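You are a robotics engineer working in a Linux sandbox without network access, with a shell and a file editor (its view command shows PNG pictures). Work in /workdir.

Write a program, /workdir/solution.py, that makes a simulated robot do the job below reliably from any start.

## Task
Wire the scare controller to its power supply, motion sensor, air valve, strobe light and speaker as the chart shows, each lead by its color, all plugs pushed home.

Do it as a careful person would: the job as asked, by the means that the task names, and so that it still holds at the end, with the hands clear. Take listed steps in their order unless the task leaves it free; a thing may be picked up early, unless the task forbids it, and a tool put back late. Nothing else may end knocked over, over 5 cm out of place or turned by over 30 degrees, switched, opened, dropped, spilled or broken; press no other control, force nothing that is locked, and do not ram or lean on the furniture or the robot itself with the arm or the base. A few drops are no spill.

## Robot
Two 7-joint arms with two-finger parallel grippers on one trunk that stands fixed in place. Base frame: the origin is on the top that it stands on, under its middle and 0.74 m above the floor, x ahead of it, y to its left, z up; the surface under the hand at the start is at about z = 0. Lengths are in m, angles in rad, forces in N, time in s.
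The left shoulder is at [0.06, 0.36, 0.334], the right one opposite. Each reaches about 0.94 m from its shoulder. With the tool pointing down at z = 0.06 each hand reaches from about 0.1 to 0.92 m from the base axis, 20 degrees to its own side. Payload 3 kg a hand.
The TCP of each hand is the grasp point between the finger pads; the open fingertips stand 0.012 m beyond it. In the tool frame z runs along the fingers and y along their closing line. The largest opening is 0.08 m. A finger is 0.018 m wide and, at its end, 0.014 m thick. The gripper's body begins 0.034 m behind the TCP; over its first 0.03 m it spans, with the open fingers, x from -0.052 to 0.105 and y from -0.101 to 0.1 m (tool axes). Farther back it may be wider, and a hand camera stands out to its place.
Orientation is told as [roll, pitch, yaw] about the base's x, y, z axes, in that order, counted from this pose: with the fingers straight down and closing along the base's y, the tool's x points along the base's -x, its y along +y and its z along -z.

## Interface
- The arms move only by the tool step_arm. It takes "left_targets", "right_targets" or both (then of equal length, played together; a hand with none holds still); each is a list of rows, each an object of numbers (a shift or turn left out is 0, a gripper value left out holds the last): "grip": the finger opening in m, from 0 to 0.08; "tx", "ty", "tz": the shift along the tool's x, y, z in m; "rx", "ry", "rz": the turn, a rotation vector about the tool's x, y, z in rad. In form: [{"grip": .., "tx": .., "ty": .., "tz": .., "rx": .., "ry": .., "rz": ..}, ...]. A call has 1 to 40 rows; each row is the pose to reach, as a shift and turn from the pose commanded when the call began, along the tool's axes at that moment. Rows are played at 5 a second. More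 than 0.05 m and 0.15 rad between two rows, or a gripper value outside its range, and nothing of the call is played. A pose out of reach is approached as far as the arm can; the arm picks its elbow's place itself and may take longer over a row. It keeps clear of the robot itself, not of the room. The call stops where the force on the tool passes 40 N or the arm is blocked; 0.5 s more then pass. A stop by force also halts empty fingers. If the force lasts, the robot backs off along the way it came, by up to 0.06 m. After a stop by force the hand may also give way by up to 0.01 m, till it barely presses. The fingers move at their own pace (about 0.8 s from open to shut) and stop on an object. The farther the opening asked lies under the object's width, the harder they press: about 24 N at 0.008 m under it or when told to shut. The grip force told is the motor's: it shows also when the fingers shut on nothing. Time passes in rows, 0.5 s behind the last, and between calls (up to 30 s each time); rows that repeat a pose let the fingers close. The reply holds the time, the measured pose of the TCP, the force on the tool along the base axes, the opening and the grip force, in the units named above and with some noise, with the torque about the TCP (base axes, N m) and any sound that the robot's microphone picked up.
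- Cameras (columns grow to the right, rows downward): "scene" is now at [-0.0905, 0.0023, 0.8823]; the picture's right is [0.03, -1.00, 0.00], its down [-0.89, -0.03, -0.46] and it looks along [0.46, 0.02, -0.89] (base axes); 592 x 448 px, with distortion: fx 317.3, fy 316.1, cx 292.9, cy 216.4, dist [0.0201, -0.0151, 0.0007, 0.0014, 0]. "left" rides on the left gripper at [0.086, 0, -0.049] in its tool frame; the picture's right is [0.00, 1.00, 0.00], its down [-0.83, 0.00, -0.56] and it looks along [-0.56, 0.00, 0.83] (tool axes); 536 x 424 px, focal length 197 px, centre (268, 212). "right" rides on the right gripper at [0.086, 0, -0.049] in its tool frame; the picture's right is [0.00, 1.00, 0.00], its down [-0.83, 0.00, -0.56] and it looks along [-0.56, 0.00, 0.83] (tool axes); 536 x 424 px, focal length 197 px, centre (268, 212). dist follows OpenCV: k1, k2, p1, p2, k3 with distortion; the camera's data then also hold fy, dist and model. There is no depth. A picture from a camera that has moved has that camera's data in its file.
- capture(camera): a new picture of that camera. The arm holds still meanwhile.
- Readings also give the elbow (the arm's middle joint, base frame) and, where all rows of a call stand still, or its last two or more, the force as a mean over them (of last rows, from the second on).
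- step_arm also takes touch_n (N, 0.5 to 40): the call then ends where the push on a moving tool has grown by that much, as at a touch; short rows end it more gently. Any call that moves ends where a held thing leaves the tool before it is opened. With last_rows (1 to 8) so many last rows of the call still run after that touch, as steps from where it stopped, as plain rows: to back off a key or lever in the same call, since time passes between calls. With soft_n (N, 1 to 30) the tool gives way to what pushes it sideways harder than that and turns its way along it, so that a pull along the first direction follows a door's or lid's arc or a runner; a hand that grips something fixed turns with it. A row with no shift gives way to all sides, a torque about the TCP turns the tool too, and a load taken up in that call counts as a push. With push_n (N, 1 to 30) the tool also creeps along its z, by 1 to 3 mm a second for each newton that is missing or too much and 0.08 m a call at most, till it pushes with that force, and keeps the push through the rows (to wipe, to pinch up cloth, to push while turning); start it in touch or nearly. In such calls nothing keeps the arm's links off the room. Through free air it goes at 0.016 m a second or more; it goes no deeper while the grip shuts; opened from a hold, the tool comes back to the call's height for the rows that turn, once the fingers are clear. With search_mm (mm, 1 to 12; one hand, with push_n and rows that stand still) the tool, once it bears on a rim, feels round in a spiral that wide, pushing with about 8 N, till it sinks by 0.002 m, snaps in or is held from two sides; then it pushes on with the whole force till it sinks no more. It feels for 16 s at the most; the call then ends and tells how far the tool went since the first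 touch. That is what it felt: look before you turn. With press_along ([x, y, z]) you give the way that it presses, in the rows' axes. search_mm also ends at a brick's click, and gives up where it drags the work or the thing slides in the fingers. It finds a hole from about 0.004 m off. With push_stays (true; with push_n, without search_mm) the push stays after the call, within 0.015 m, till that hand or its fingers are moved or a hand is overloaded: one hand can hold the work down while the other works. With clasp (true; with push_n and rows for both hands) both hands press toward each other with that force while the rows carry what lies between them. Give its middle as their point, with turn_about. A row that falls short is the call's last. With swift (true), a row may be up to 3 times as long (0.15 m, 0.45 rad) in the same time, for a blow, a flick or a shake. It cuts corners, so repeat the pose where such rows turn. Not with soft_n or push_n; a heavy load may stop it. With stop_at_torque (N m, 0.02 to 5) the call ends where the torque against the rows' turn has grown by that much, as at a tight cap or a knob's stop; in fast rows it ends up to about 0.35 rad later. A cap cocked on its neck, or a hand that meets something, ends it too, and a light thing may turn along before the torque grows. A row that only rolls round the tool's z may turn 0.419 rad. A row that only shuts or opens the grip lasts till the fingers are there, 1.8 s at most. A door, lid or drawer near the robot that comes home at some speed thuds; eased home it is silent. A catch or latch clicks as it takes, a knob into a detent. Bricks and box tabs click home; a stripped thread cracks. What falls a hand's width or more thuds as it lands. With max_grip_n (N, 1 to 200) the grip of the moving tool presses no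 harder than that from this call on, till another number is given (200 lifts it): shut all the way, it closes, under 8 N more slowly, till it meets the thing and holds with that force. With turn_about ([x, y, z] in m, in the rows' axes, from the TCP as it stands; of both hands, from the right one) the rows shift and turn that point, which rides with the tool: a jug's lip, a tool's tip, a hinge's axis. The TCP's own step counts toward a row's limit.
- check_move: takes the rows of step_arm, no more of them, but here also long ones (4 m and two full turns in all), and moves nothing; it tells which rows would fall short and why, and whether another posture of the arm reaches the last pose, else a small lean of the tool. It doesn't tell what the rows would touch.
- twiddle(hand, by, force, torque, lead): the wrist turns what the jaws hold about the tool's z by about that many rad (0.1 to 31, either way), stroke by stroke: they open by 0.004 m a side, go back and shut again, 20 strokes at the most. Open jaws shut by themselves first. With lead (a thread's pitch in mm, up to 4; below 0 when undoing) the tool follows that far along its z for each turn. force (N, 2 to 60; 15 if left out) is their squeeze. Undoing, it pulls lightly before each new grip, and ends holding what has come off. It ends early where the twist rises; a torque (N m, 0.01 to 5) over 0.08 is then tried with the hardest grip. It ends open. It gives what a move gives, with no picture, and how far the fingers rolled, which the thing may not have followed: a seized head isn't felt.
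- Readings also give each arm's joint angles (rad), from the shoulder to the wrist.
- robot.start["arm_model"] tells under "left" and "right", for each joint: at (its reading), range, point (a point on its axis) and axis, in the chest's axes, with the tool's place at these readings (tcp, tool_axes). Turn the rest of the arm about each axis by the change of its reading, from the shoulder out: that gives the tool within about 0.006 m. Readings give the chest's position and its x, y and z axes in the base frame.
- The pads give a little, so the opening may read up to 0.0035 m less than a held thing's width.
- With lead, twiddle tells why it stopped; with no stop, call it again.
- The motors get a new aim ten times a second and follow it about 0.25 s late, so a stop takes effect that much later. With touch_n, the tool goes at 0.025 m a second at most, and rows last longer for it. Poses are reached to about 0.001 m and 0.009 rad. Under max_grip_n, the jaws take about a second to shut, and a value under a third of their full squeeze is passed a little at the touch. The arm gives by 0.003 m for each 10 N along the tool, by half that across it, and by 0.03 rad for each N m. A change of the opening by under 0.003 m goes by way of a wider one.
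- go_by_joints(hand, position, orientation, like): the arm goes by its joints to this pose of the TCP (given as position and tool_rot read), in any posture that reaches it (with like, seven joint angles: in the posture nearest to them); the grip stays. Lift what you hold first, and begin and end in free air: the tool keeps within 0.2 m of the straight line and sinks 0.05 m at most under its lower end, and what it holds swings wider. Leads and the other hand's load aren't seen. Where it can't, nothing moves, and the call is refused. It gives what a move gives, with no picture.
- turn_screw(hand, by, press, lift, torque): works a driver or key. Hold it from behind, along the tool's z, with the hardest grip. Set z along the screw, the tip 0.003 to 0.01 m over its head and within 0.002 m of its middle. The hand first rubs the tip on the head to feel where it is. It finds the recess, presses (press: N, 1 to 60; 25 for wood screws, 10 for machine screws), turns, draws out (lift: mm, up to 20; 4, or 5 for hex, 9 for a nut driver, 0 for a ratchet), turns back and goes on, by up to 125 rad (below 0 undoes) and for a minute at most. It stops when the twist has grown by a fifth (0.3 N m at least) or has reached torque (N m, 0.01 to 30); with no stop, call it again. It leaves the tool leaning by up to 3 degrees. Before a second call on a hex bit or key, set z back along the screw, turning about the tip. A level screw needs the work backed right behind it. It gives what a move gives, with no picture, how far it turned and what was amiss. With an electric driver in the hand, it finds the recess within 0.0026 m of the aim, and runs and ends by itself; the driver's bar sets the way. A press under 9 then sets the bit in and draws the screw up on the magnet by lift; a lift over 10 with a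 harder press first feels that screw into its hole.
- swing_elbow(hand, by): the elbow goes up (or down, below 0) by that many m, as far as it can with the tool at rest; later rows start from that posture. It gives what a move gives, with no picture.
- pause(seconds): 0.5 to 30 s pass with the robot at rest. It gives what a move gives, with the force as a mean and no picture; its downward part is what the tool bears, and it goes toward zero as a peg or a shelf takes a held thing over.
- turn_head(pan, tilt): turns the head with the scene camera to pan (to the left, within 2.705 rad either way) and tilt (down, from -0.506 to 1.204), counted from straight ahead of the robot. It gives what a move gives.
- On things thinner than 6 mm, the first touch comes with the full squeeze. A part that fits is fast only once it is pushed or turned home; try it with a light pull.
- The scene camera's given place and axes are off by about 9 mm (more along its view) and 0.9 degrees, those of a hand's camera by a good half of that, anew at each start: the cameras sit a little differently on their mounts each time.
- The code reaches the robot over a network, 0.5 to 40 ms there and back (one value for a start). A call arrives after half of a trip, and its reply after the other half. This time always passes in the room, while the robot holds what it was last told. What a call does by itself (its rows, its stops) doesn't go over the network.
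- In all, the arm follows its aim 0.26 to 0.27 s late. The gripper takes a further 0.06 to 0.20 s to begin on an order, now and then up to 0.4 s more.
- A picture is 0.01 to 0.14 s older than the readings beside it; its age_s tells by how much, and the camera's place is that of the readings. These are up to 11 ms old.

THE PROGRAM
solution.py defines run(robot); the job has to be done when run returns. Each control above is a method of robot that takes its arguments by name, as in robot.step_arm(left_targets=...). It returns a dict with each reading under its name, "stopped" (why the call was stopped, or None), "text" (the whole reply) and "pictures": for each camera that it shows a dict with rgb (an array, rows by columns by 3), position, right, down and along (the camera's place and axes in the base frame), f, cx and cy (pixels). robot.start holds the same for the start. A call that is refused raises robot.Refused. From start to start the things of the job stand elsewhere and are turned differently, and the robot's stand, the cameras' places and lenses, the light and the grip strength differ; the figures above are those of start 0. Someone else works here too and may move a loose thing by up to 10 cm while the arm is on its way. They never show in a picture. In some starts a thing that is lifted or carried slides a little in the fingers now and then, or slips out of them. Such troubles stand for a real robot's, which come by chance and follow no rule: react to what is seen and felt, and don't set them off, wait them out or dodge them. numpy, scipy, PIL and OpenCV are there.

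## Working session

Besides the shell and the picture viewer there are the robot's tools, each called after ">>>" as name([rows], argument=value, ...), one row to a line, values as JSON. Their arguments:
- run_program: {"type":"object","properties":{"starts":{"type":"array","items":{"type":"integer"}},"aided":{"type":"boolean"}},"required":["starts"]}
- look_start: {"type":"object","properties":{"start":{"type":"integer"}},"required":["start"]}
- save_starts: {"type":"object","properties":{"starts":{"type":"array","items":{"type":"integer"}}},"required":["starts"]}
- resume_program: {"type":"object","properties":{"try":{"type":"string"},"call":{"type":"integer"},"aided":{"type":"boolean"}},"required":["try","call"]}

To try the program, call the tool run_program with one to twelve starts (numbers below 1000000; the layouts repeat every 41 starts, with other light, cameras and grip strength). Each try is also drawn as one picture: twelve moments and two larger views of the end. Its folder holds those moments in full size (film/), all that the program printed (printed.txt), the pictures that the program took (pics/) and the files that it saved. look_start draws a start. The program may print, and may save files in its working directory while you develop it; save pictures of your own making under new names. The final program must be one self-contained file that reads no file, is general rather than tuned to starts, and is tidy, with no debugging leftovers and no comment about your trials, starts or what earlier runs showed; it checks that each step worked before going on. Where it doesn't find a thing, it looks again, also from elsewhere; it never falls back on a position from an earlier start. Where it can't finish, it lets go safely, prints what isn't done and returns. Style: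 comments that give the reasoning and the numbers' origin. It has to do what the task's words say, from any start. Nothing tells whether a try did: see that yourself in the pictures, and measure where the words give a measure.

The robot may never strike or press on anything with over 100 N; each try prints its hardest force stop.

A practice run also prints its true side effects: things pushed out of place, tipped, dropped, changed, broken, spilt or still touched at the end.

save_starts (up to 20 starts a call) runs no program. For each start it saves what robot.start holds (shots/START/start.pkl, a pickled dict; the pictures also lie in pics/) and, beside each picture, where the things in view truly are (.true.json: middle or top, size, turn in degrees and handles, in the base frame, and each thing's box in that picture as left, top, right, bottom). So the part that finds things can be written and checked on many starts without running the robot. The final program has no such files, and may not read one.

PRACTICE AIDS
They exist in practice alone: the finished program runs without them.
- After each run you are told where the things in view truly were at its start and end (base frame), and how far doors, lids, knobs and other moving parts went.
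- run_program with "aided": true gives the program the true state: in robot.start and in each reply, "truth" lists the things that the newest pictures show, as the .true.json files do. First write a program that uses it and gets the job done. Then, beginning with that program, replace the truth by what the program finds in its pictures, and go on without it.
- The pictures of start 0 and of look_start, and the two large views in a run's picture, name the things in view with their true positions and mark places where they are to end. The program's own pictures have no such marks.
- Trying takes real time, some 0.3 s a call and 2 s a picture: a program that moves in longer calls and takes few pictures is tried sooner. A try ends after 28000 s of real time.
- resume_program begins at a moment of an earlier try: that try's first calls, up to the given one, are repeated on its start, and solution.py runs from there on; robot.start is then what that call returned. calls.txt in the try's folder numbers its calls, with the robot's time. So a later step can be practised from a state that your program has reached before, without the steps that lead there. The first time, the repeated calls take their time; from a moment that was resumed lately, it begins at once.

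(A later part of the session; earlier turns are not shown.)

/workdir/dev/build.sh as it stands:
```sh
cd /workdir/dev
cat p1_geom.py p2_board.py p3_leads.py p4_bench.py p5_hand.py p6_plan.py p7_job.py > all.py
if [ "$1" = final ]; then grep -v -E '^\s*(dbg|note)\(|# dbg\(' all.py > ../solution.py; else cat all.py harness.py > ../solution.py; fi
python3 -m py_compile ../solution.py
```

View /workdir/runs/044_start242/film.png

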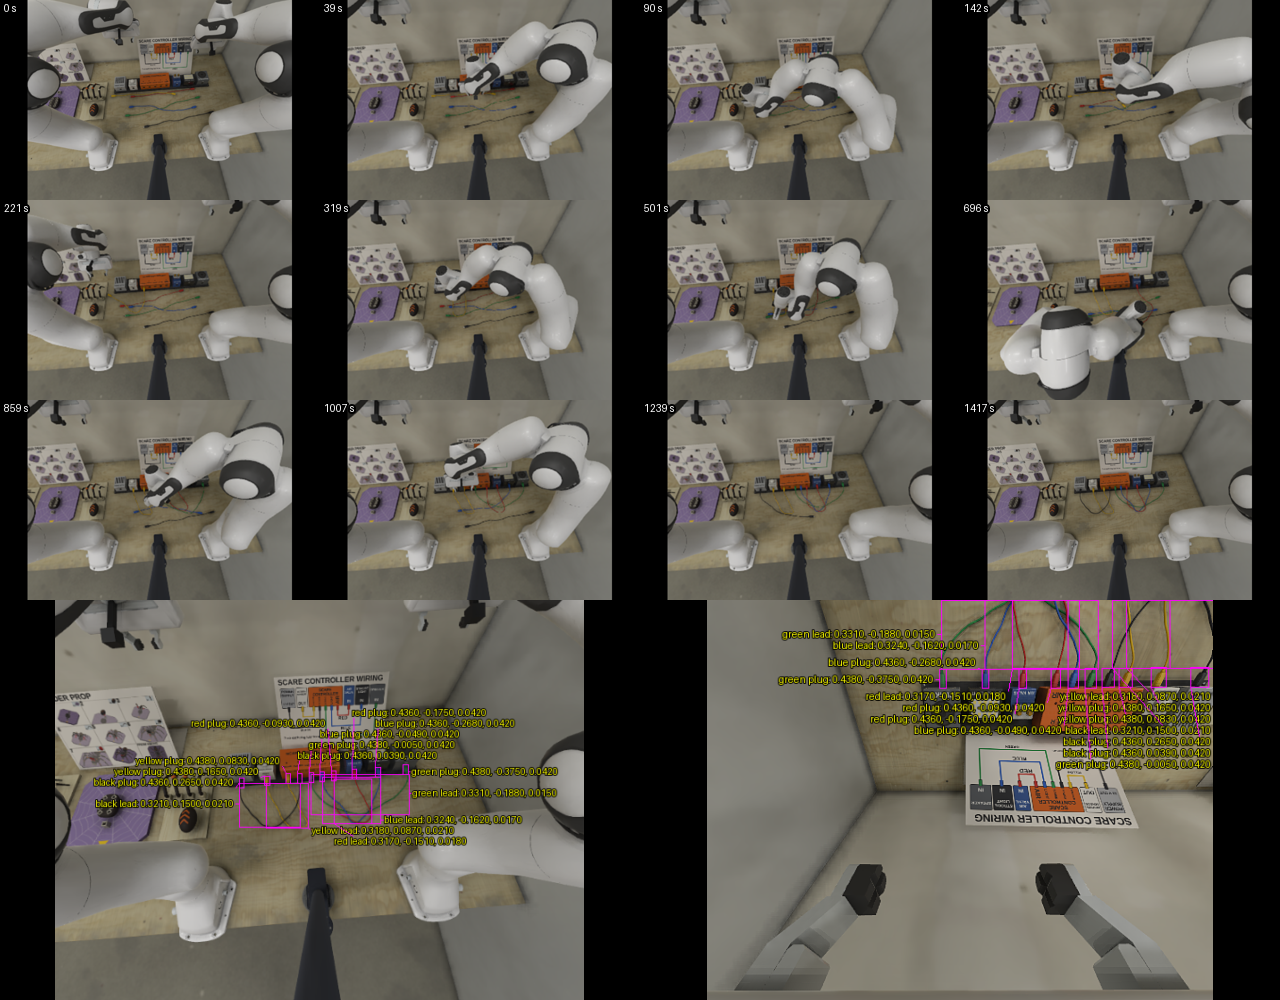

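```bash
cd /workdir; cp solution.py dev/solution_final_044.py; cat dev/stops.py | head -40; python3 dev/stops.py 44 2>&1 | head -60; ls runs/044_start242; head -5 runs/044_start242/calls.txt
```

```text
import glob,re,sys
for f in sorted(glob.glob('/workdir/runs/0*/log.txt')):
    name=f.split('/')[3]
    if int(name[:3])<int(sys.argv[1]): continue
    L=open(f).read().split('\n'); step=''; lean=''
    for i,l in enumerate(L):
        if l.startswith('== step') and 'lean=' in L[i+1]: step=' '.join(l.split()[3:8]); lean=re.search(r'lean=([\d.]+)',L[i+1]).group(1)
        m=re.search(r'limit at (\d+) N',l)
        if m and l.lstrip().startswith("#"):
            prev=next(p for p in L[i-1::-1] if re.match(r'\s+#\d+ [lr] t',p))
            g=lambda s:re.search(r'\[([^\]]*)\] \[([^\]]*)\] F \[[^\]]*\] w (-?[\d.]+)',s).groups()
            a,b=g(prev),g(l)
            print(name,l.split()[0],step,'lean',lean,m.group(1)+'N','z%s ->%s'%(a[0].split(',')[2],b[0].split(',')[2]),'w %s->%s'%(a[2],b[2]),'x',b[0].split(',')[0],'yaw',b[1].split(',')[2],'touch' if 'touch_n' in l else '')
calls.txt
film
film.png
pics
printed.txt
solution.py
1 2.1 s go_by_joints
2 3.8 s go_by_joints
3 6.3 s go_by_joints
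4 8.4 s step_arm
5 8.4 s capture
```

```bash
cd /workdir; grep -v -E "s (step_arm|capture|go_by_joints|check_move|swing_elbow)$" runs/044_start242/calls.txt | head; cat runs/044_start242/printed.txt; ls runs/044_start242/pics | wc -l; sed -n 1,60p dev/fin.py; sed -n 1,80p dev/harness.py
```

```text
Once more for the red lead: it snagged on something
Once more for the red lead: the fingers shut to 0.0000 m
All ten plugs sit where the chart shows them, and each was pressed home.
288
# offline access to the pictures of a run of the final build (no log)
from lib import *
import json,glob,os
from PIL import Image
class Fin:
    def __init__(s,name):
        s.name=name; s.P={}
        for f in glob.glob(f'/workdir/runs/{name}/pics/*.json'):
            n,cam=os.path.basename(f)[:-5].split('_')
            if cam=='scene': continue
            d=json.load(open(f)); d={k:np.array(v) if isinstance(v,list) else v for k,v in d.items()}
            d['file']=f[:-5]+'.png'; d['cam']=cam; s.P[int(n)]=d
        s.calls={int(l.split()[0]):(float(l.split()[1]),l.split()[3]) for l in open(f'/workdir/runs/{name}/calls.txt')}
        caps=[k for k in sorted(s.calls) if s.calls[k][1]=='capture']; pics=[n for n in sorted(s.P) if n>0]
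        s.call_of=dict(zip(pics,caps)) if len(caps)==len(pics) else {}
    def setup(s,y0):
        s.board=Board(0.451,y0,0.0); sights=[]
        for n in [n for n in sorted(s.P) if n>0][:14]:
            v=s.raw(n)
            if v.position[2]>0.24 : continue
            so=sight_sockets(v,s.board,rough=not sights)
            if len(so)>=3:
                sights.append((s.P[n]['cam'],v.picture,so)); s.board,s.mount=adjust(s.board,sights)
        class R:
            start={}
            def capture(r,camera): return {'pictures':{camera:r.pic}}
        s.robot=R(); s.job=j=Job(s.robot); j.board=s.board; j.wiring=WIRING
        for h in j.hands:
            h.mount=s.mount[h.name]; h.elbow_room = s.board.from_base(shoulder(h.side))[1] > WALL_Y + 0.4
        j.ways={k:ways_to_socket(j.board,k,j.hands) for k in ALL_SOCKETS}
    def view(s,n,width=0.08):
        d=s.P[n]; cam=np.stack([d['right'],d['down'],d['along']],1); a=-DOWNWARD
        inT=np.array([[0,1,0],[-np.cos(a),0,-np.sin(a)],[-np.sin(a),0,np.cos(a)]]).T
        ax=cam@inT.T; pos=d['position']-ax@CAMERA; h=s.job.hands[d['cam']=='right']
        s.job.reading={h.name+'_position':pos,h.name+'_tool_rot':Rotation.from_matrix(ax@DOWN).as_euler('xyz'),h.name+'_gripper_width':width}
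        s.robot.pic=dict(d,rgb=s.rgb(n)); s.job.hand=h
        return h.look()
    def rgb(s,n): return np.array(Image.open(s.P[n]['file']).convert('RGB'))
    def raw(s,n): return View(dict(s.P[n],rgb=s.rgb(n)))
    def surveys(s):
        S=[n for n in sorted(s.P) if s.P[n]['along'][2]<-0.99 and s.P[n]['position'][2]>0.28]
        return [(a,b) for a,b in zip(S,S[1:]) if b-a<=3]
    def top(s,idx,xr=(0.1,0.47),yr=(-0.42,0.42),res=0.002):
        xs=np.arange(xr[1],xr[0],-res); ys=np.arange(yr[1],yr[0],-res); P=patch_of(xs,ys,0.004)
        acc=np.zeros(P.shape[:2]+(3,)); W=np.zeros(P.shape[:2])
        for i in idx:
            v=s.raw(i); w=v.sample(np.ones(v.rgb.shape[:2],np.float32),P)*(v.project(P)[...,1]<380)/(0.2+v.slant(P))**8
            acc+=v.sample(v.rgb.astype(np.float32),P)*w[...,None]; W+=w
        im=np.uint8(np.clip(acc/(W[...,None]+1e-9),0,255))
        cv2.putText(im,'%d t=%d'%(idx[-1],s.calls[s.call_of[idx[-1]]][0] if s.call_of else 0),(3,14),0,0.5,(255,255,255),1)
        return im
if __name__=='__main__':
    F=Fin(sys.argv[1]); S=F.surveys(); print(len(S),[b for a,b in S])
    lo,hi=int(sys.argv[2]),int(sys.argv[3])
    sheet([F.top(p) for p in S[lo:hi]],3)


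# ---- development harness
import pickle as _pickle, time as _time, traceback as _tb
np.set_printoptions(suppress=True, precision=4, linewidth=220)
LOG = []
_out = open('log.txt', 'w'); _print = print
def dbg(*a): _print(*a, file=_out, flush=True)
def print(*a):
    dbg('>>', *a)
    if str(a[0]).startswith(('Not done', 'calls', 'Traceback')): _print(*a)
    else: NOTES.append('!! ' + ' '.join(map(str, a)).replace('Once more for the ', '')[:40])
class _Spy:
    def __init__(s, robot):
        s._r = robot; s.start = robot.start; s.Refused = robot.Refused; s.last = robot.start; s.n = 0; s.checks = 0; s.elbow = 0
        s.truth = robot.start.get('truth')
        LOG.append(('start', None, dict(robot.start)))
    def __getattr__(s, name):
        f = getattr(s._r, name)
        def call(**kw):
            s.n += 1
            r = f(**kw)
            if name == 'check_move':
                s.checks += 1
                if 'fall short' in r['text'] and VERBOSE > 1: dbg('      check:', r['text'][:260].replace('\n', ' '))
                return r
            if name == 'capture':
                s.truth = r.get('truth')
                p = dict(r['pictures'][kw['camera']])
                LOG.append(('capture', s.n, dict(camera=kw['camera'], picture=p, truth=s.truth, reading={k: v for k, v in s.last.items() if k not in ('pictures', 'arm_model')})))
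                if VERBOSE: dbg('    #%d picture %d %s' % (s.n, len(LOG) - 1, kw['camera']))
                return r
            s.last = r; s.elbow = min(s.elbow, r['right_elbow'][1])
            if r['right_elbow'][1] < -0.45: dbg('    ELBOW', r['right_elbow'], r['right_joint angles'])
            h = 'left' if 'left_targets' in kw or kw.get('hand') == 'left' else 'right'
            extra = [l for l in r['text'].split('\n') if not l.startswith(('left_', 'right_', 'chest', 'head', 'clock', 'left joint', 'right joint', 'stopped', 'hardest', 'stops so far'))]
            if VERBOSE: dbg('    #%d %s t=%.1f' % (s.n, h[0], r['clock']), r[h + '_position'], r[h + '_tool_rot'], 'F', r[h + '_ft_force'], 'w', r[h + '_gripper_width'], 'g', r[h + '_grasp_force'], {k: v for k, v in kw.items() if 'targets' not in k and name != 'go_by_joints' and k != 'press_along'} or '', (r['stopped'] or '')[:110], ' '.join(extra)[:230], ('J %s' % r[h + '_joint angles']) if name == 'go_by_joints' else '')
            return r
        return call
VERBOSE = 1
_run = run
def run(robot):
    global SPY
    SPY = _Spy(robot); t = _time.time()
    try:
        _run(SPY)
    except Exception:
        print(_tb.format_exc())
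    finally:
        _print('; '.join(NOTES)[-1100:])
        print('calls', SPY.n, 'checks', SPY.checks, 'real s', round(_time.time() - t), 'clock', SPY.last['clock'], 'elbow', SPY.elbow)
        for e in LOG:
            if e[0] == 'capture': e[2]['picture']['rgb'] = cv2.imencode('.png', e[2]['picture']['rgb'])[1]
        _pickle.dump(LOG, open('log.pkl', 'wb'))
NOTES = []
def note(*a):
    dbg('==', *a); NOTES.append(' '.join(map(str, a[2:-1] if a[0] == 'step' else a)))
def truth_near(plug):
    T = [t for t in (SPY.truth or []) if t['name'] == plug.colour + ' plug']
    if not T: return ''
    t = min(T, key=lambda t: np.linalg.norm(plug.centre - t['centre']))
    c = plug.place([0.002 * (plug.colour in ('yellow', 'green')), 0, 0])
    return 'ERR %s tilt %s/%.0f yaw %s' % (((c - t['centre']) @ plug.axes * 1000).round(1), t['tilt'], 90 - np.degrees(np.arcsin(plug.axes[2, 0])), t['yaw'])
LIMIT = 2400
def enough(job):
    return job.reading['clock'] > LIMIT or sum(n.startswith('!!') for n in NOTES[-14:]) >= 10
```

```bash
cd /workdir/dev && bash build.sh && wc -l ../solution.py
```

```text
1973 ../solution.py
```

>>> run_program(starts=[242,241], aided=true)

```text
start 242: the program ran to its end; ended at 1117 s after 579 calls; force stops 0; side effects: none; picture: runs/045_start242/film.png
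truly, at the start (base frame, m): yellow lead middle [0.413, 0.091, 0.003]; yellow plug middle [0.415, 0.331, 0.007], turned 179.0 degrees; yellow plug middle [0.391, -0.147, 0.007], turned -53.0 degrees; black lead middle [0.185, -0.159, 0.003]; black plug middle [0.151, 0.076, 0.007], turned 8.0 degrees; black plug middle [0.218, -0.395, 0.007], turned -172.0 degrees; green lead middle [0.289, -0.057, 0.003]; green plug middle [0.243, 0.213, 0.007], turned 1.0 degrees; green plug middle [0.345, -0.326, 0.007], turned 11.0 degrees; blue lead middle [0.279, -0.047, 0.004]; blue plug middle [0.309, 0.186, 0.007], turned -178.0 degrees; blue plug middle [0.267, -0.28, 0.007], turned 11.0 degrees; red lead middle [0.408, -0.061, 0.003]; red plug middle [0.396, 0.177, 0.007], turned 1.0 degrees; red plug middle [0.423, -0.299, 0.007], turned 5.0 degrees; wiring chart middle [0.67, -0.107, 0.133], turned -92.0 degrees
truly, at the end (base frame, m): yellow lead middle [0.354, 0.056, 0.019]; yellow plug middle [0.438, 0.165, 0.042], turned 67.0 degrees; yellow plug middle [0.438, 0.083, 0.042], turned -111.0 degrees; black lead middle [0.356, 0.099, 0.025]; black plug middle [0.436, 0.265, 0.042], turned -23.0 degrees; black plug middle [0.436, 0.039, 0.042], turned -96.0 degrees; green lead middle [0.334, -0.183, 0.013]; green plug middle [0.438, -0.005, 0.042], turned -32.0 degrees; green plug middle [0.438, -0.375, 0.042], turned -134.0 degrees; blue lead middle [0.341, -0.125, 0.015]; blue plug middle [0.436, -0.049, 0.042], turned -151.0 degrees; blue plug middle [0.436, -0.268, 0.042], turned -127.0 degrees; red lead middle [0.312, -0.145, 0.02]; red plug middle [0.436, -0.093, 0.042], turned -46.0 degrees; red plug middle [0.436, -0.175, 0.042], turned -163.0 degrees
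red 6 along r move; yellow 2 along r move; yellow 2 across l in; yellow 1 cable r move; yellow 1 across r in; red 7 along l move; red 7 across l in; red 6 askew r move; red 6 across r in; black 0 along r move; black 0 across r in; black 3 across l in; green 9 across l in; green 4 cable l move; green 4 across r in; blue 8 across l in; blue 5 across r in; !! All ten plugs sit where the chart shows 
calls 579 checks 17 real s 1609 clock 1117.3 elbow -0.3656

start 241: the program ran to its end; ended at 1068 s after 552 calls; force stops 0; side effects: none; picture: runs/045_start241/film.png
truly, at the start (base frame, m): yellow lead middle [0.362, 0.042, 0.003]; yellow plug middle [0.365, 0.282, 0.007], turned 179.0 degrees; yellow plug middle [0.356, -0.198, 0.007], turned -1.0 degrees; black lead middle [0.226, -0.061, 0.003]; black plug middle [0.193, 0.174, 0.007], turned 8.0 degrees; black plug middle [0.258, -0.297, 0.007], turned -172.0 degrees; green lead middle [0.283, 0.066, 0.003]; green plug middle [0.322, 0.338, 0.007], turned 171.0 degrees; green plug middle [0.213, -0.199, 0.007], turned -73.0 degrees; blue lead middle [0.38, -0.078, 0.003]; blue plug middle [0.407, 0.158, 0.007], turned 173.0 degrees; blue plug middle [0.352, -0.315, 0.007], turned -6.0 degrees; red lead middle [0.273, 0.018, 0.004]; red plug middle [0.239, 0.251, 0.007], turned -1.0 degrees; red plug middle [0.313, -0.214, 0.007], turned 0.0 degrees; short spider leg middle [0.443, 0.507, 0.055], turned 0.0 degrees
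truly, at the end (base frame, m): yellow lead middle [0.314, 0.206, 0.019]; yellow plug middle [0.438, 0.265, 0.042], turned 89.0 degrees; yellow plug middle [0.438, 0.183, 0.042], turned -96.0 degrees; black lead middle [0.321, 0.25, 0.021]; black plug middle [0.436, 0.365, 0.042], turned -32.0 degrees; black plug middle [0.436, 0.139, 0.042], turned -147.0 degrees; green lead middle [0.328, -0.09, 0.021]; green plug middle [0.438, 0.095, 0.042], turned -70.0 degrees; green plug middle [0.438, -0.275, 0.042], turned -105.0 degrees; blue lead middle [0.321, -0.059, 0.018]; blue plug middle [0.436, 0.051, 0.042], turned -81.0 degrees; blue plug middle [0.436, -0.168, 0.042], turned -176.0 degrees; red lead middle [0.312, -0.043, 0.019]; red plug middle [0.436, 0.007, 0.042], turned -46.0 degrees; red plug middle [0.436, -0.075, 0.042], turned 155.0 degrees
yellow 2 along l move; blue 8 along l move; blue 5 along r move; blue 8 across l in; blue 5 across r in; yellow 1 along r move; yellow 1 across r in; yellow 2 across l in; red 6 cable r move; red 6 across r in; red 7 across l in; green 9 across l in; green 4 cable r move; green 4 across r in; black 0 across r in; black 3 across l in; !! All ten plugs sit where the chart shows 
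calls 552 checks 16 real s 1515 clock 1068.1 elbow -0.3636
```

```bash
cd /workdir/dev && bash build.sh final && cmp ../solution.py solution_final_044.py && echo same; python3 fin.py 044_start242 0 12; python3 stops.py 45; grep -c . ../runs/045_start242/log.txt
```

```text
same
22 [103, 134, 167, 201, 225, 253, 281, 311, 334, 358, 379, 407, 434, 457, 491, 517, 544, 576, 639, 672, 701, 775]
835
```

View /workdir/tmp/a.png

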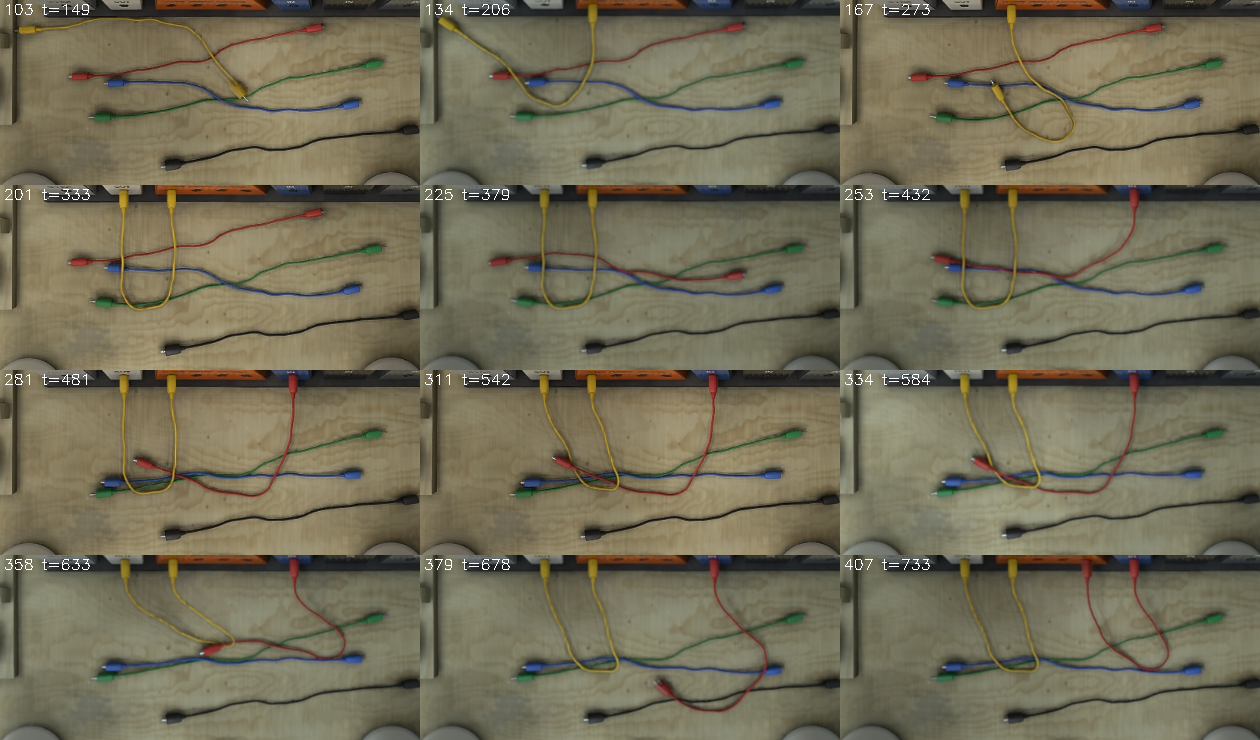

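>>> run_program(starts=[410,411,412,413,414,415,416,417,418,419,420,421], aided=false)

```text
start 410: the program ran to its end; ended at 1122 s after 580 calls; force stops 0; side effects: none; picture: runs/046_start410/film.png
truly, at the start (base frame, m): yellow lead middle [0.351, 0.044, 0.003]; yellow plug middle [0.368, 0.283, 0.007], turned 176.0 degrees; yellow plug middle [0.334, -0.195, 0.007], turned -3.0 degrees; black lead middle [0.275, -0.066, 0.004]; black plug middle [0.232, 0.166, 0.007], turned -173.0 degrees; black plug middle [0.342, -0.293, 0.007], turned 15.0 degrees; green lead middle [0.225, 0.061, 0.003]; green plug middle [0.262, 0.333, 0.007], turned -8.0 degrees; green plug middle [0.186, -0.211, 0.007], turned 172.0 degrees; blue lead middle [0.393, -0.106, 0.003]; blue plug middle [0.419, 0.128, 0.007], turned -15.0 degrees; blue plug middle [0.402, -0.343, 0.007], turned 6.0 degrees; red lead middle [0.284, -0.103, 0.003]; red plug middle [0.284, 0.133, 0.007], turned 2.0 degrees; red plug middle [0.285, -0.339, 0.007], turned 0.0 degrees; short spider leg middle [0.443, 0.457, 0.055], turned 0.0 degrees
truly, at the end (base frame, m): yellow lead middle [0.343, 0.117, 0.02]; yellow plug middle [0.438, 0.215, 0.042], turned -17.0 degrees; yellow plug middle [0.438, 0.133, 0.042], turned -97.0 degrees; black lead middle [0.322, 0.194, 0.019]; black plug middle [0.436, 0.315, 0.042], turned -35.0 degrees; black plug middle [0.436, 0.089, 0.042], turned -94.0 degrees; green lead middle [0.329, -0.141, 0.02]; green plug middle [0.438, 0.045, 0.042], turned -68.0 degrees; green plug middle [0.438, -0.325, 0.042], turned -104.0 degrees; blue lead middle [0.336, -0.076, 0.019]; blue plug middle [0.436, 0.001, 0.042], turned -82.0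 degrees; blue plug middle [0.436, -0.218, 0.042], turned -145.0 degrees; red lead middle [0.312, -0.093, 0.017]; red plug middle [0.436, -0.043, 0.042], turned -86.0 degrees; red plug middle [0.436, -0.125, 0.042], turned 170.0 degrees
Once more for the red lead: a finger landed on something
All ten plugs sit where the chart shows them, and each was pressed home.

start 411: the program ran to its end; ended at 1249 s after 638 calls; force stops 0; side effects: none; picture: runs/046_start411/film.png
truly, at the start (base frame, m): yellow lead middle [0.345, 0.088, 0.004]; yellow plug middle [0.327, 0.326, 0.007], turned 3.0 degrees; yellow plug middle [0.365, -0.151, 0.007], turned -180.0 degrees; black lead middle [0.225, -0.068, 0.004]; black plug middle [0.351, 0.12, 0.007], turned -47.0 degrees; black plug middle [0.18, -0.296, 0.007], turned 174.0 degrees; green lead middle [0.228, 0.125, 0.003]; green plug middle [0.267, -0.147, 0.007], turned -172.0 degrees; blue lead middle [0.381, -0.111, 0.003]; blue plug middle [0.395, 0.126, 0.007], turned 176.0 degrees; blue plug middle [0.366, -0.348, 0.007], turned -3.0 degrees; red lead middle [0.345, -0.029, 0.003]; red plug middle [0.372, 0.207, 0.007], turned 0.0 degrees; red plug middle [0.318, -0.264, 0.007], turned -7.0 degrees; wiring chart middle [0.677, 0.109, 0.133], turned -94.0 degrees; short spider leg middle [0.443, 0.457, 0.055], turned 0.0 degrees
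truly, at the end (base frame, m): yellow lead middle [0.341, 0.133, 0.018]; yellow plug middle [0.438, 0.215, 0.042], turned -70.0 degrees; yellow plug middle [0.438, 0.133, 0.042], turned -90.0 degrees; black lead middle [0.331, 0.176, 0.018]; black plug middle [0.436, 0.315, 0.042], turned -76.0 degrees; black plug middle [0.436, 0.089, 0.042], turned -112.0 degrees; green lead middle [0.329, -0.142, 0.018]; green plug middle [0.438, 0.045, 0.042], turned -105.0 degrees; green plug middle [0.438, -0.325, 0.042], turned -126.0 degrees; blue lead middle [0.355, -0.056, 0.023]; blue plug middle [0.436, 0.001, 0.042], turned -65.0 degrees; blue plug middle [0.436, -0.218, 0.042], turned -118.0 degrees; red lead middle [0.362, -0.021, 0.023]; red plug middle [0.436, -0.043, 0.042], turned -120.0 degrees; red plug middle [0.436, -0.125, 0.042], turned 90.0 degrees
Once more for the yellow lead: it snagged on something
Once more for the yellow lead: the fingers shut to 0.0000 m
All ten plugs sit where the chart shows them, and each was pressed home.

start 412: the program ran to its end; ended at 1215 s after 617 calls; force stops 0; side effects: none; picture: runs/046_start412/film.png
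truly, at the start (base frame, m): yellow lead middle [0.343, 0.059, 0.003]; yellow plug middle [0.327, 0.297, 0.007], turned 12.0 degrees; yellow plug middle [0.352, -0.181, 0.007], turned 4.0 degrees; black lead middle [0.27, -0.158, 0.003]; black plug middle [0.212, 0.073, 0.007], turned -155.0 degrees; black plug middle [0.326, -0.389, 0.007], turned -166.0 degrees; green lead middle [0.231, 0.004, 0.003]; green plug middle [0.197, 0.276, 0.007], turned 7.0 degrees; green plug middle [0.263, -0.269, 0.007], turned -173.0 degrees; blue lead middle [0.386, -0.035, 0.003]; blue plug middle [0.39, 0.202, 0.007], turned 179.0 degrees; blue plug middle [0.382, -0.273, 0.007], turned -1.0 degrees; red lead middle [0.315, -0.011, 0.003]; red plug middle [0.31, 0.226, 0.007], turned -175.0 degrees; red plug middle [0.309, -0.249, 0.007], turned -1.0 degrees; wiring chart middle [0.667, -0.064, 0.133], turned -89.0 degrees
truly, at the end (base frame, m): yellow lead middle [0.313, 0.16, 0.018]; yellow plug middle [0.438, 0.215, 0.042], turned -59.0 degrees; yellow plug middle [0.438, 0.133, 0.042], turned -103.0 degrees; black lead middle [0.323, 0.188, 0.021]; black plug middle [0.436, 0.315, 0.042], turned -70.0 degrees; black plug middle [0.436, 0.089, 0.042], turned 90.0 degrees; green lead middle [0.328, -0.141, 0.023]; green plug middle [0.438, 0.045, 0.042], turned -78.0 degrees; green plug middle [0.438, -0.325, 0.042], turned 125.0 degrees; blue lead middle [0.321, -0.094, 0.021]; blue plug middle [0.436, 0.001, 0.042], turned 51.0 degrees; blue plug middle [0.436, -0.218, 0.042], turned -90.0 degrees; red lead middle [0.314, -0.091, 0.02]; red plug middle [0.436, -0.043, 0.042], turned -74.0 degrees; red plug middle [0.436, -0.125, 0.042], turned -94.0 degrees
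Once more for the black lead: it snagged on something
Once more for the red lead: it snagged on something
All ten plugs sit where the chart shows them, and each was pressed home.

start 413: the program ran to its end; ended at 1032 s after 543 calls; force stops 0; side effects: none; picture: runs/046_start413/film.png
truly, at the start (base frame, m): yellow lead middle [0.383, 0.044, 0.004]; yellow plug middle [0.332, 0.278, 0.007], turned 11.0 degrees; yellow plug middle [0.43, -0.19, 0.007], turned -176.0 degrees; black lead middle [0.248, 0.013, 0.003]; black plug middle [0.288, 0.247, 0.008], turned -136.0 degrees; black plug middle [0.209, -0.221, 0.007], turned -9.0 degrees; green lead middle [0.276, 0.046, 0.004]; green plug middle [0.268, 0.32, 0.007], turned -178.0 degrees; green plug middle [0.289, -0.227, 0.007], turned 1.0 degrees; blue lead middle [0.388, -0.094, 0.003]; blue plug middle [0.421, 0.141, 0.007], turned 175.0 degrees; blue plug middle [0.355, -0.328, 0.007], turned -9.0 degrees; red lead middle [0.27, -0.079, 0.003]; red plug middle [0.293, 0.155, 0.007], turned -178.0 degrees; red plug middle [0.251, -0.314, 0.007], turned -5.0 degrees; wiring chart middle [0.678, 0.016, 0.133], turned -92.0 degrees
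truly, at the end (base frame, m): yellow lead middle [0.361, 0.114, 0.016]; yellow plug middle [0.438, 0.215, 0.042], turned -62.0 degrees; yellow plug middle [0.438, 0.133, 0.042], turned 93.0 degrees; black lead middle [0.362, 0.157, 0.02]; black plug middle [0.436, 0.315, 0.042], turned -6.0 degrees; black plug middle [0.436, 0.089, 0.042], turned -102.0 degrees; green lead middle [0.337, -0.13, 0.015]; green plug middle [0.438, 0.045, 0.042], turned -33.0 degrees; green plug middle [0.438, -0.325, 0.042], turned -137.0 degrees; blue lead middle [0.367, -0.069, 0.015]; blue plug middle [0.436, 0.001, 0.042], turned -75.0 degrees; blue plug middle [0.436, -0.218, 0.042], turned 90.0 degrees; red lead middle [0.311, -0.092, 0.019]; red plug middle [0.436, -0.043, 0.042], turned 18.0 degrees; red plug middle [0.436, -0.125, 0.042], turned 138.0 degrees
All ten plugs sit where the chart shows them, and each was pressed home.

start 414: the program ran to its end; ended at 1270 s after 654 calls; force stops 0; side effects: none; picture: runs/046_start414/film.png
truly, at the start (base frame, m): yellow lead middle [0.352, 0.103, 0.003]; yellow plug middle [0.354, 0.343, 0.007], turned -5.0 degrees; yellow plug middle [0.361, -0.137, 0.007], turned 6.0 degrees; black lead middle [0.287, -0.07, 0.004]; black plug middle [0.231, 0.161, 0.007], turned 6.0 degrees; black plug middle [0.347, -0.299, 0.007], turned -170.0 degrees; green lead middle [0.297, 0.161, 0.003]; green plug middle [0.346, 0.431, 0.007], turned -18.0 degrees; green plug middle [0.25, -0.107, 0.007], turned 179.0 degrees; blue lead middle [0.412, -0.059, 0.003]; blue plug middle [0.392, 0.178, 0.007], turned -176.0 degrees; blue plug middle [0.43, -0.296, 0.007], turned 5.0 degrees; red lead middle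 [0.304, 0.017, 0.005]; red plug middle [0.296, 0.254, 0.008], turned -63.0 degrees; red plug middle [0.296, -0.22, 0.007], turned -179.0 degrees; wiring chart middle [0.68, 0.055, 0.133], turned -91.0 degrees
truly, at the end (base frame, m): yellow lead middle [0.313, 0.218, 0.019]; yellow plug middle [0.438, 0.265, 0.042], turned -34.0 degrees; yellow plug middle [0.438, 0.183, 0.042], turned -112.0 degrees; black lead middle [0.374, 0.189, 0.029]; black plug middle [0.436, 0.364, 0.042], turned -87.0 degrees; black plug middle [0.436, 0.139, 0.042], turned -90.0 degrees; green lead middle [0.369, -0.051, 0.027]; green plug middle [0.438, 0.095, 0.042], turned -51.0 degrees; green plug middle [0.438, -0.275, 0.042], turned -104.0 degrees; blue lead middle [0.366, -0.002, 0.023]; blue plug middle [0.436, 0.051, 0.042], turned -74.0 degrees; blue plug middle [0.436, -0.168, 0.042], turned -142.0 degrees; red lead middle [0.361, 0.042, 0.023]; red plug middle [0.436, 0.007, 0.042], turned 68.0 degrees; red plug middle [0.436, -0.075, 0.042], turned 174.0 degrees
Once more for the black lead: the cable is not where it was
Once more for the black lead: a finger landed on something
Once more for the black lead: the fingers shut to 0.0162 m
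Once more for the black lead: stopped in row 7 (right hand): the held thing left the tool; the commanded pose is now the measured one
All ten plugs sit where the chart shows them, and each was pressed home.

start 415: the program ran to its end; ended at 1130 s after 575 calls; force stops 1, the hardest at 40 N; side effects: none; picture: runs/046_start415/film.png
truly, at the start (base frame, m): yellow lead middle [0.431, 0.147, 0.003]; yellow plug middle [0.431, 0.387, 0.007], turned 0.0 degrees; yellow plug middle [0.431, -0.093, 0.007], turned 179.0 degrees; black lead middle [0.196, -0.094, 0.003]; black plug middle [0.154, 0.14, 0.007], turned 10.0 degrees; black plug middle [0.236, -0.328, 0.007], turned -170.0 degrees; green lead middle [0.304, 0.052, 0.003]; green plug middle [0.33, 0.326, 0.007], turned -6.0 degrees; green plug middle [0.275, -0.221, 0.007], turned 174.0 degrees; blue lead middle [0.378, -0.15, 0.003]; blue plug middle [0.396, 0.087, 0.007], turned 175.0 degrees; blue plug middle [0.353, -0.386, 0.007], turned -9.0 degrees; red lead middle [0.415, -0.001, 0.003]; red plug middle [0.409, 0.237, 0.007], turned 0.0 degrees; red plug middle [0.419, -0.238, 0.007], turned 0.0 degrees; wiring chart middle [0.685, 0.033, 0.133], turned -91.0 degrees
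truly, at the end (base frame, m): yellow lead middle [0.312, 0.162, 0.018]; yellow plug middle [0.438, 0.215, 0.042], turned 76.0 degrees; yellow plug middle [0.438, 0.133, 0.042], turned 170.0 degrees; black lead middle [0.321, 0.201, 0.021]; black plug middle [0.436, 0.315, 0.042], turned -86.0 degrees; black plug middle [0.436, 0.089, 0.042], turned -144.0 degrees; green lead middle [0.328, -0.141, 0.021]; green plug middle [0.438, 0.045, 0.042], turned -93.0 degrees; green plug middle [0.438, -0.325, 0.042], turned -115.0 degrees; blue lead middle [0.321, -0.111, 0.018]; blue plug middle [0.436, 0.001, 0.042], turned -85.0 degrees; blue plug middle [0.436, -0.218, 0.042], turned -112.0 degrees; red lead middle [0.312, -0.094, 0.018]; red plug middle [0.436, -0.043, 0.042], turned 42.0 degrees; red plug middle [0.436, -0.125, 0.042], turned -136.0 degrees
All ten plugs sit where the chart shows them, and each was pressed home.

start 416: the program ran to its end; ended at 1410 s after 708 calls; force stops 0; side effects: none; picture: runs/046_start416/film.png
truly, at the start (base frame, m): yellow lead middle [0.394, 0.039, 0.003]; yellow plug middle [0.428, 0.276, 0.007], turned 176.0 degrees; yellow plug middle [0.364, -0.199, 0.007], turned -3.0 degrees; black lead middle [0.208, -0.009, 0.003]; black plug middle [0.184, 0.227, 0.007], turned 6.0 degrees; black plug middle [0.23, -0.246, 0.007], turned -175.0 degrees; green lead middle [0.303, 0.112, 0.003]; green plug middle [0.342, 0.385, 0.007], turned -8.0 degrees; green plug middle [0.262, -0.16, 0.007], turned 171.0 degrees; blue lead middle [0.391, -0.036, 0.004]; blue plug middle [0.395, 0.201, 0.007], turned -2.0 degrees; blue plug middle [0.382, -0.273, 0.007], turned 178.0 degrees; red lead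 middle [0.346, -0.162, 0.003]; red plug middle [0.311, 0.073, 0.007], turned 9.0 degrees; red plug middle [0.38, -0.398, 0.007], turned 9.0 degrees; wiring chart middle [0.673, 0.031, 0.133], turned -91.0 degrees
truly, at the end (base frame, m): yellow lead middle [0.341, 0.117, 0.019]; yellow plug middle [0.438, 0.215, 0.042], turned 95.0 degrees; yellow plug middle [0.438, 0.133, 0.042], turned 100.0 degrees; black lead middle [0.321, 0.201, 0.019]; black plug middle [0.436, 0.315, 0.042], turned -87.0 degrees; black plug middle [0.436, 0.089, 0.042], turned -164.0 degrees; green lead middle [0.333, -0.144, 0.019]; green plug middle [0.438, 0.045, 0.042], turned 33.0 degrees; green plug middle [0.438, -0.325, 0.042], turned 167.0 degrees; blue lead middle [0.341, -0.069, 0.018]; blue plug middle [0.436, 0.001, 0.042], turned -82.0 degrees; blue plug middle [0.436, -0.218, 0.042], turned -161.0 degrees; red lead middle [0.329, -0.12, 0.025]; red plug middle [0.436, -0.043, 0.041], turned -89.0 degrees; red plug middle [0.436, -0.125, 0.042], turned -101.0 degrees
All ten plugs sit where the chart shows them, and each was pressed home.

start 417: the program ran to its end; ended at 1069 s after 557 calls; force stops 0; side effects: none; picture: runs/046_start417/film.png
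truly, at the start (base frame, m): yellow lead middle [0.372, 0.002, 0.003]; yellow plug middle [0.393, 0.241, 0.007], turned 174.0 degrees; yellow plug middle [0.349, -0.237, 0.007], turned -5.0 degrees; black lead middle [0.241, -0.093, 0.003]; black plug middle [0.23, 0.145, 0.007], turned 3.0 degrees; black plug middle [0.251, -0.33, 0.007], turned -178.0 degrees; green lead middle [0.28, 0.077, 0.003]; green plug middle [0.296, 0.351, 0.007], turned -3.0 degrees; green plug middle [0.263, -0.197, 0.007], turned 176.0 degrees; blue lead middle [0.382, -0.117, 0.003]; blue plug middle [0.397, 0.12, 0.007], turned 176.0 degrees; blue plug middle [0.366, -0.355, 0.007], turned -4.0 degrees; red lead middle [0.296, -0.133, 0.003]; red plug middle [0.301, 0.104, 0.007], turned -6.0 degrees; red plug middle [0.304, -0.371, 0.007], turned 3.0 degrees; wiring chart middle [0.677, 0.048, 0.133], turned -89.0 degrees
truly, at the end (base frame, m): yellow lead middle [0.352, 0.108, 0.023]; yellow plug middle [0.438, 0.215, 0.042], turned 11.0 degrees; yellow plug middle [0.438, 0.133, 0.042], turned -111.0 degrees; black lead middle [0.321, 0.2, 0.018]; black plug middle [0.436, 0.315, 0.042], turned -63.0 degrees; black plug middle [0.436, 0.089, 0.041], turned -137.0 degrees; green lead middle [0.331, -0.135, 0.017]; green plug middle [0.438, 0.045, 0.042], turned -75.0 degrees; green plug middle [0.438, -0.325, 0.042], turned -123.0 degrees; blue lead middle [0.321, -0.109, 0.015]; blue plug middle [0.436, 0.001, 0.042], turned -62.0 degrees; blue plug middle [0.436, -0.218, 0.042], turned -138.0 degrees; red lead middle [0.313, -0.094, 0.025]; red plug middle [0.436, -0.043, 0.042], turned -90.0 degrees; red plug middle [0.436, -0.125, 0.042], turned -124.0 degrees
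Once more for the blue lead: a finger landed on something
Looking again: a finger landed on something
All ten plugs sit where the chart shows them, and each was pressed home.

start 418: the program ran to its end; ended at 992 s after 513 calls; force stops 0; side effects: none; picture: runs/046_start418/film.png
truly, at the start (base frame, m): yellow lead middle [0.376, 0.028, 0.003]; yellow plug middle [0.408, 0.266, 0.007], turned 172.0 degrees; yellow plug middle [0.344, -0.21, 0.007], turned -8.0 degrees; black lead middle [0.223, -0.112, 0.003]; black plug middle [0.186, 0.123, 0.007], turned 9.0 degrees; black plug middle [0.258, -0.347, 0.007], turned -172.0 degrees; green lead middle [0.275, 0.034, 0.003]; green plug middle [0.3, 0.304, 0.007], turned -179.0 degrees; green plug middle [0.273, -0.232, 0.007], turned -159.0 degrees; blue lead middle [0.378, -0.063, 0.003]; blue plug middle [0.414, 0.171, 0.007], turned 171.0 degrees; blue plug middle [0.341, -0.298, 0.007], turned -9.0 degrees; red lead middle [0.302, -0.082, 0.003]; red plug middle [0.283, 0.153, 0.008], turned -104.0 degrees; red plug middle [0.298, -0.319, 0.007], turned -179.0 degrees; short spider leg middle [0.443, 0.457, 0.055], turned 0.0 degrees
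truly, at the end (base frame, m): yellow lead middle [0.314, 0.155, 0.019]; yellow plug middle [0.438, 0.215, 0.042], turned -40.0 degrees; yellow plug middle [0.438, 0.133, 0.042], turned -103.0 degrees; black lead middle [0.321, 0.2, 0.02]; black plug middle [0.436, 0.315, 0.042], turned -43.0 degrees; black plug middle [0.436, 0.089, 0.042], turned -139.0 degrees; green lead middle [0.328, -0.14, 0.024]; green plug middle [0.438, 0.045, 0.042], turned -86.0 degrees; green plug middle [0.438, -0.325, 0.042], turned -102.0 degrees; blue lead middle [0.32, -0.108, 0.019]; blue plug middle [0.436, 0.001, 0.042], turned 78.0 degrees; blue plug middle [0.436, -0.218, 0.042], turned -144.0 degrees; red lead middle [0.321, -0.114, 0.022]; red plug middle [0.436, -0.043, 0.042], turned -89.0 degrees; red plug middle [0.436, -0.125, 0.042], turned -107.0 degrees
All ten plugs sit where the chart shows them, and each was pressed home.

start 419: the program ran to its end; ended at 1050 s after 549 calls; force stops 1, the hardest at 40 N; side effects: none; picture: runs/046_start419/film.png
truly, at the start (base frame, m): yellow lead middle [0.325, -0.048, 0.004]; yellow plug middle [0.324, 0.191, 0.007], turned -2.0 degrees; yellow plug middle [0.318, -0.287, 0.007], turned 173.0 degrees; black lead middle [0.228, -0.108, 0.003]; black plug middle [0.24, 0.13, 0.007], turned -3.0 degrees; black plug middle [0.215, -0.345, 0.007], turned 177.0 degrees; green lead middle [0.302, 0.01, 0.003]; green plug middle [0.312, 0.284, 0.007], turned -2.0 degrees; green plug middle [0.289, -0.265, 0.007], turned 178.0 degrees; blue lead middle [0.385, -0.054, 0.003]; blue plug middle [0.412, 0.182, 0.007], turned 173.0 degrees; blue plug middle [0.357, -0.29, 0.007], turned -6.0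 degrees; red lead middle [0.331, -0.154, 0.004]; red plug middle [0.29, 0.08, 0.007], turned -1.0 degrees; red plug middle [0.356, -0.39, 0.007], turned 7.0 degrees; wiring chart middle [0.671, -0.09, 0.133], turned -92.0 degrees
truly, at the end (base frame, m): yellow lead middle [0.371, 0.05, 0.023]; yellow plug middle [0.438, 0.165, 0.042], turned -85.0 degrees; yellow plug middle [0.438, 0.083, 0.042], turned 91.0 degrees; black lead middle [0.323, 0.146, 0.015]; black plug middle [0.436, 0.265, 0.042], turned -69.0 degrees; black plug middle [0.435, 0.039, 0.041], turned 170.0 degrees; green lead middle [0.33, -0.188, 0.016]; green plug middle [0.438, -0.005, 0.042], turned -69.0 degrees; green plug middle [0.438, -0.375, 0.042], turned 111.0 degrees; blue lead middle [0.346, -0.142, 0.018]; blue plug middle [0.436, -0.049, 0.042], turned -11.0 degrees; blue plug middle [0.436, -0.268, 0.042], turned 129.0 degrees; red lead middle [0.351, -0.142, 0.016]; red plug middle [0.436, -0.093, 0.042], turned 90.0 degrees; red plug middle [0.436, -0.175, 0.042], turned -100.0 degrees
All ten plugs sit where the chart shows them, and each was pressed home.

start 420: the program ran to its end; ended at 1085 s after 546 calls; force stops 0; side effects: none; picture: runs/046_start420/film.png
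truly, at the start (base frame, m): yellow lead middle [0.355, 0.191, 0.003]; yellow plug middle [0.346, 0.431, 0.007], turned -178.0 degrees; yellow plug middle [0.364, -0.049, 0.007], turned 2.0 degrees; black lead middle [0.251, 0.08, 0.003]; black plug middle [0.299, 0.309, 0.007], turned -21.0 degrees; black plug middle [0.221, -0.151, 0.007], turned -173.0 degrees; green lead middle [0.305, 0.148, 0.003]; green plug middle [0.265, 0.42, 0.007], turned 8.0 degrees; green plug middle [0.342, -0.125, 0.007], turned -172.0 degrees; blue lead middle [0.393, -0.039, 0.003]; blue plug middle [0.401, 0.199, 0.007], turned 178.0 degrees; blue plug middle [0.384, -0.276, 0.007], turned -2.0 degrees; red lead middle [0.269, -0.018, 0.004]; red plug middle [0.232, 0.217, 0.007], turned 6.0 degrees; red plug middle [0.299, -0.253, 0.007], turned -172.0 degrees; wiring chart middle [0.676, 0.039, 0.133], turned -91.0 degrees
truly, at the end (base frame, m): yellow lead middle [0.339, 0.172, 0.015]; yellow plug middle [0.438, 0.265, 0.042], turned 71.0 degrees; yellow plug middle [0.438, 0.183, 0.042], turned 107.0 degrees; black lead middle [0.362, 0.203, 0.024]; black plug middle [0.436, 0.365, 0.042], turned 24.0 degrees; black plug middle [0.436, 0.139, 0.042], turned -95.0 degrees; green lead middle [0.333, -0.081, 0.019]; green plug middle [0.438, 0.095, 0.042], turned 48.0 degrees; green plug middle [0.438, -0.275, 0.042], turned -116.0 degrees; blue lead middle [0.345, -0.016, 0.019]; blue plug middle [0.436, 0.051, 0.042], turned 10.0 degrees; blue plug middle [0.436, -0.168, 0.042], turned -94.0 degrees; red lead middle [0.312, -0.034, 0.018]; red plug middle [0.436, 0.007, 0.042], turned 57.0 degrees; red plug middle [0.436, -0.075, 0.042], turned -115.0 degrees
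All ten plugs sit where the chart shows them, and each was pressed home.

start 421: the program ran to its end; ended at 1207 s after 632 calls; force stops 0; side effects: none; picture: runs/046_start421/film.png
truly, at the start (base frame, m): yellow lead middle [0.332, 0.08, 0.003]; yellow plug middle [0.299, 0.318, 0.007], turned -173.0 degrees; yellow plug middle [0.364, -0.158, 0.007], turned 8.0 degrees; black lead middle [0.255, -0.169, 0.004]; black plug middle [0.155, 0.043, 0.007], turned 36.0 degrees; black plug middle [0.314, -0.398, 0.007], turned -168.0 degrees; green lead middle [0.223, 0.077, 0.003]; green plug middle [0.192, 0.35, 0.007], turned 6.0 degrees; green plug middle [0.252, -0.196, 0.007], turned -171.0 degrees; blue lead middle [0.383, -0.044, 0.003]; blue plug middle [0.387, 0.194, 0.007], turned 179.0 degrees; blue plug middle [0.377, -0.281, 0.007], turned -1.0 degrees; red lead middle [0.401, -0.194, 0.003]; red plug middle [0.418, 0.043, 0.007], turned -4.0 degrees; red plug middle [0.383, -0.431, 0.007], turned -4.0 degrees; wiring chart middle [0.683, -0.054, 0.133], turned -90.0 degrees
truly, at the end (base frame, m): yellow lead middle [0.324, 0.206, 0.017]; yellow plug middle [0.438, 0.215, 0.042], turned -56.0 degrees; yellow plug middle [0.438, 0.133, 0.042], turned -109.0 degrees; black lead middle [0.325, 0.209, 0.018]; black plug middle [0.436, 0.315, 0.042], turned 88.0 degrees; black plug middle [0.436, 0.089, 0.042], turned -99.0 degrees; green lead middle [0.329, -0.142, 0.02]; green plug middle [0.438, 0.045, 0.042], turned -86.0 degrees; green plug middle [0.438, -0.325, 0.042], turned -144.0 degrees; blue lead middle [0.327, -0.087, 0.017]; blue plug middle [0.436, 0.001, 0.042], turned -37.0 degrees; blue plug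 middle [0.436, -0.218, 0.042], turned -94.0 degrees; red lead middle [0.312, -0.077, 0.018]; red plug middle [0.436, -0.043, 0.042], turned -75.0 degrees; red plug middle [0.436, -0.125, 0.042], turned 142.0 degrees
Once more for the yellow lead: it snagged on something
All ten plugs sit where the chart shows them, and each was pressed home.
```

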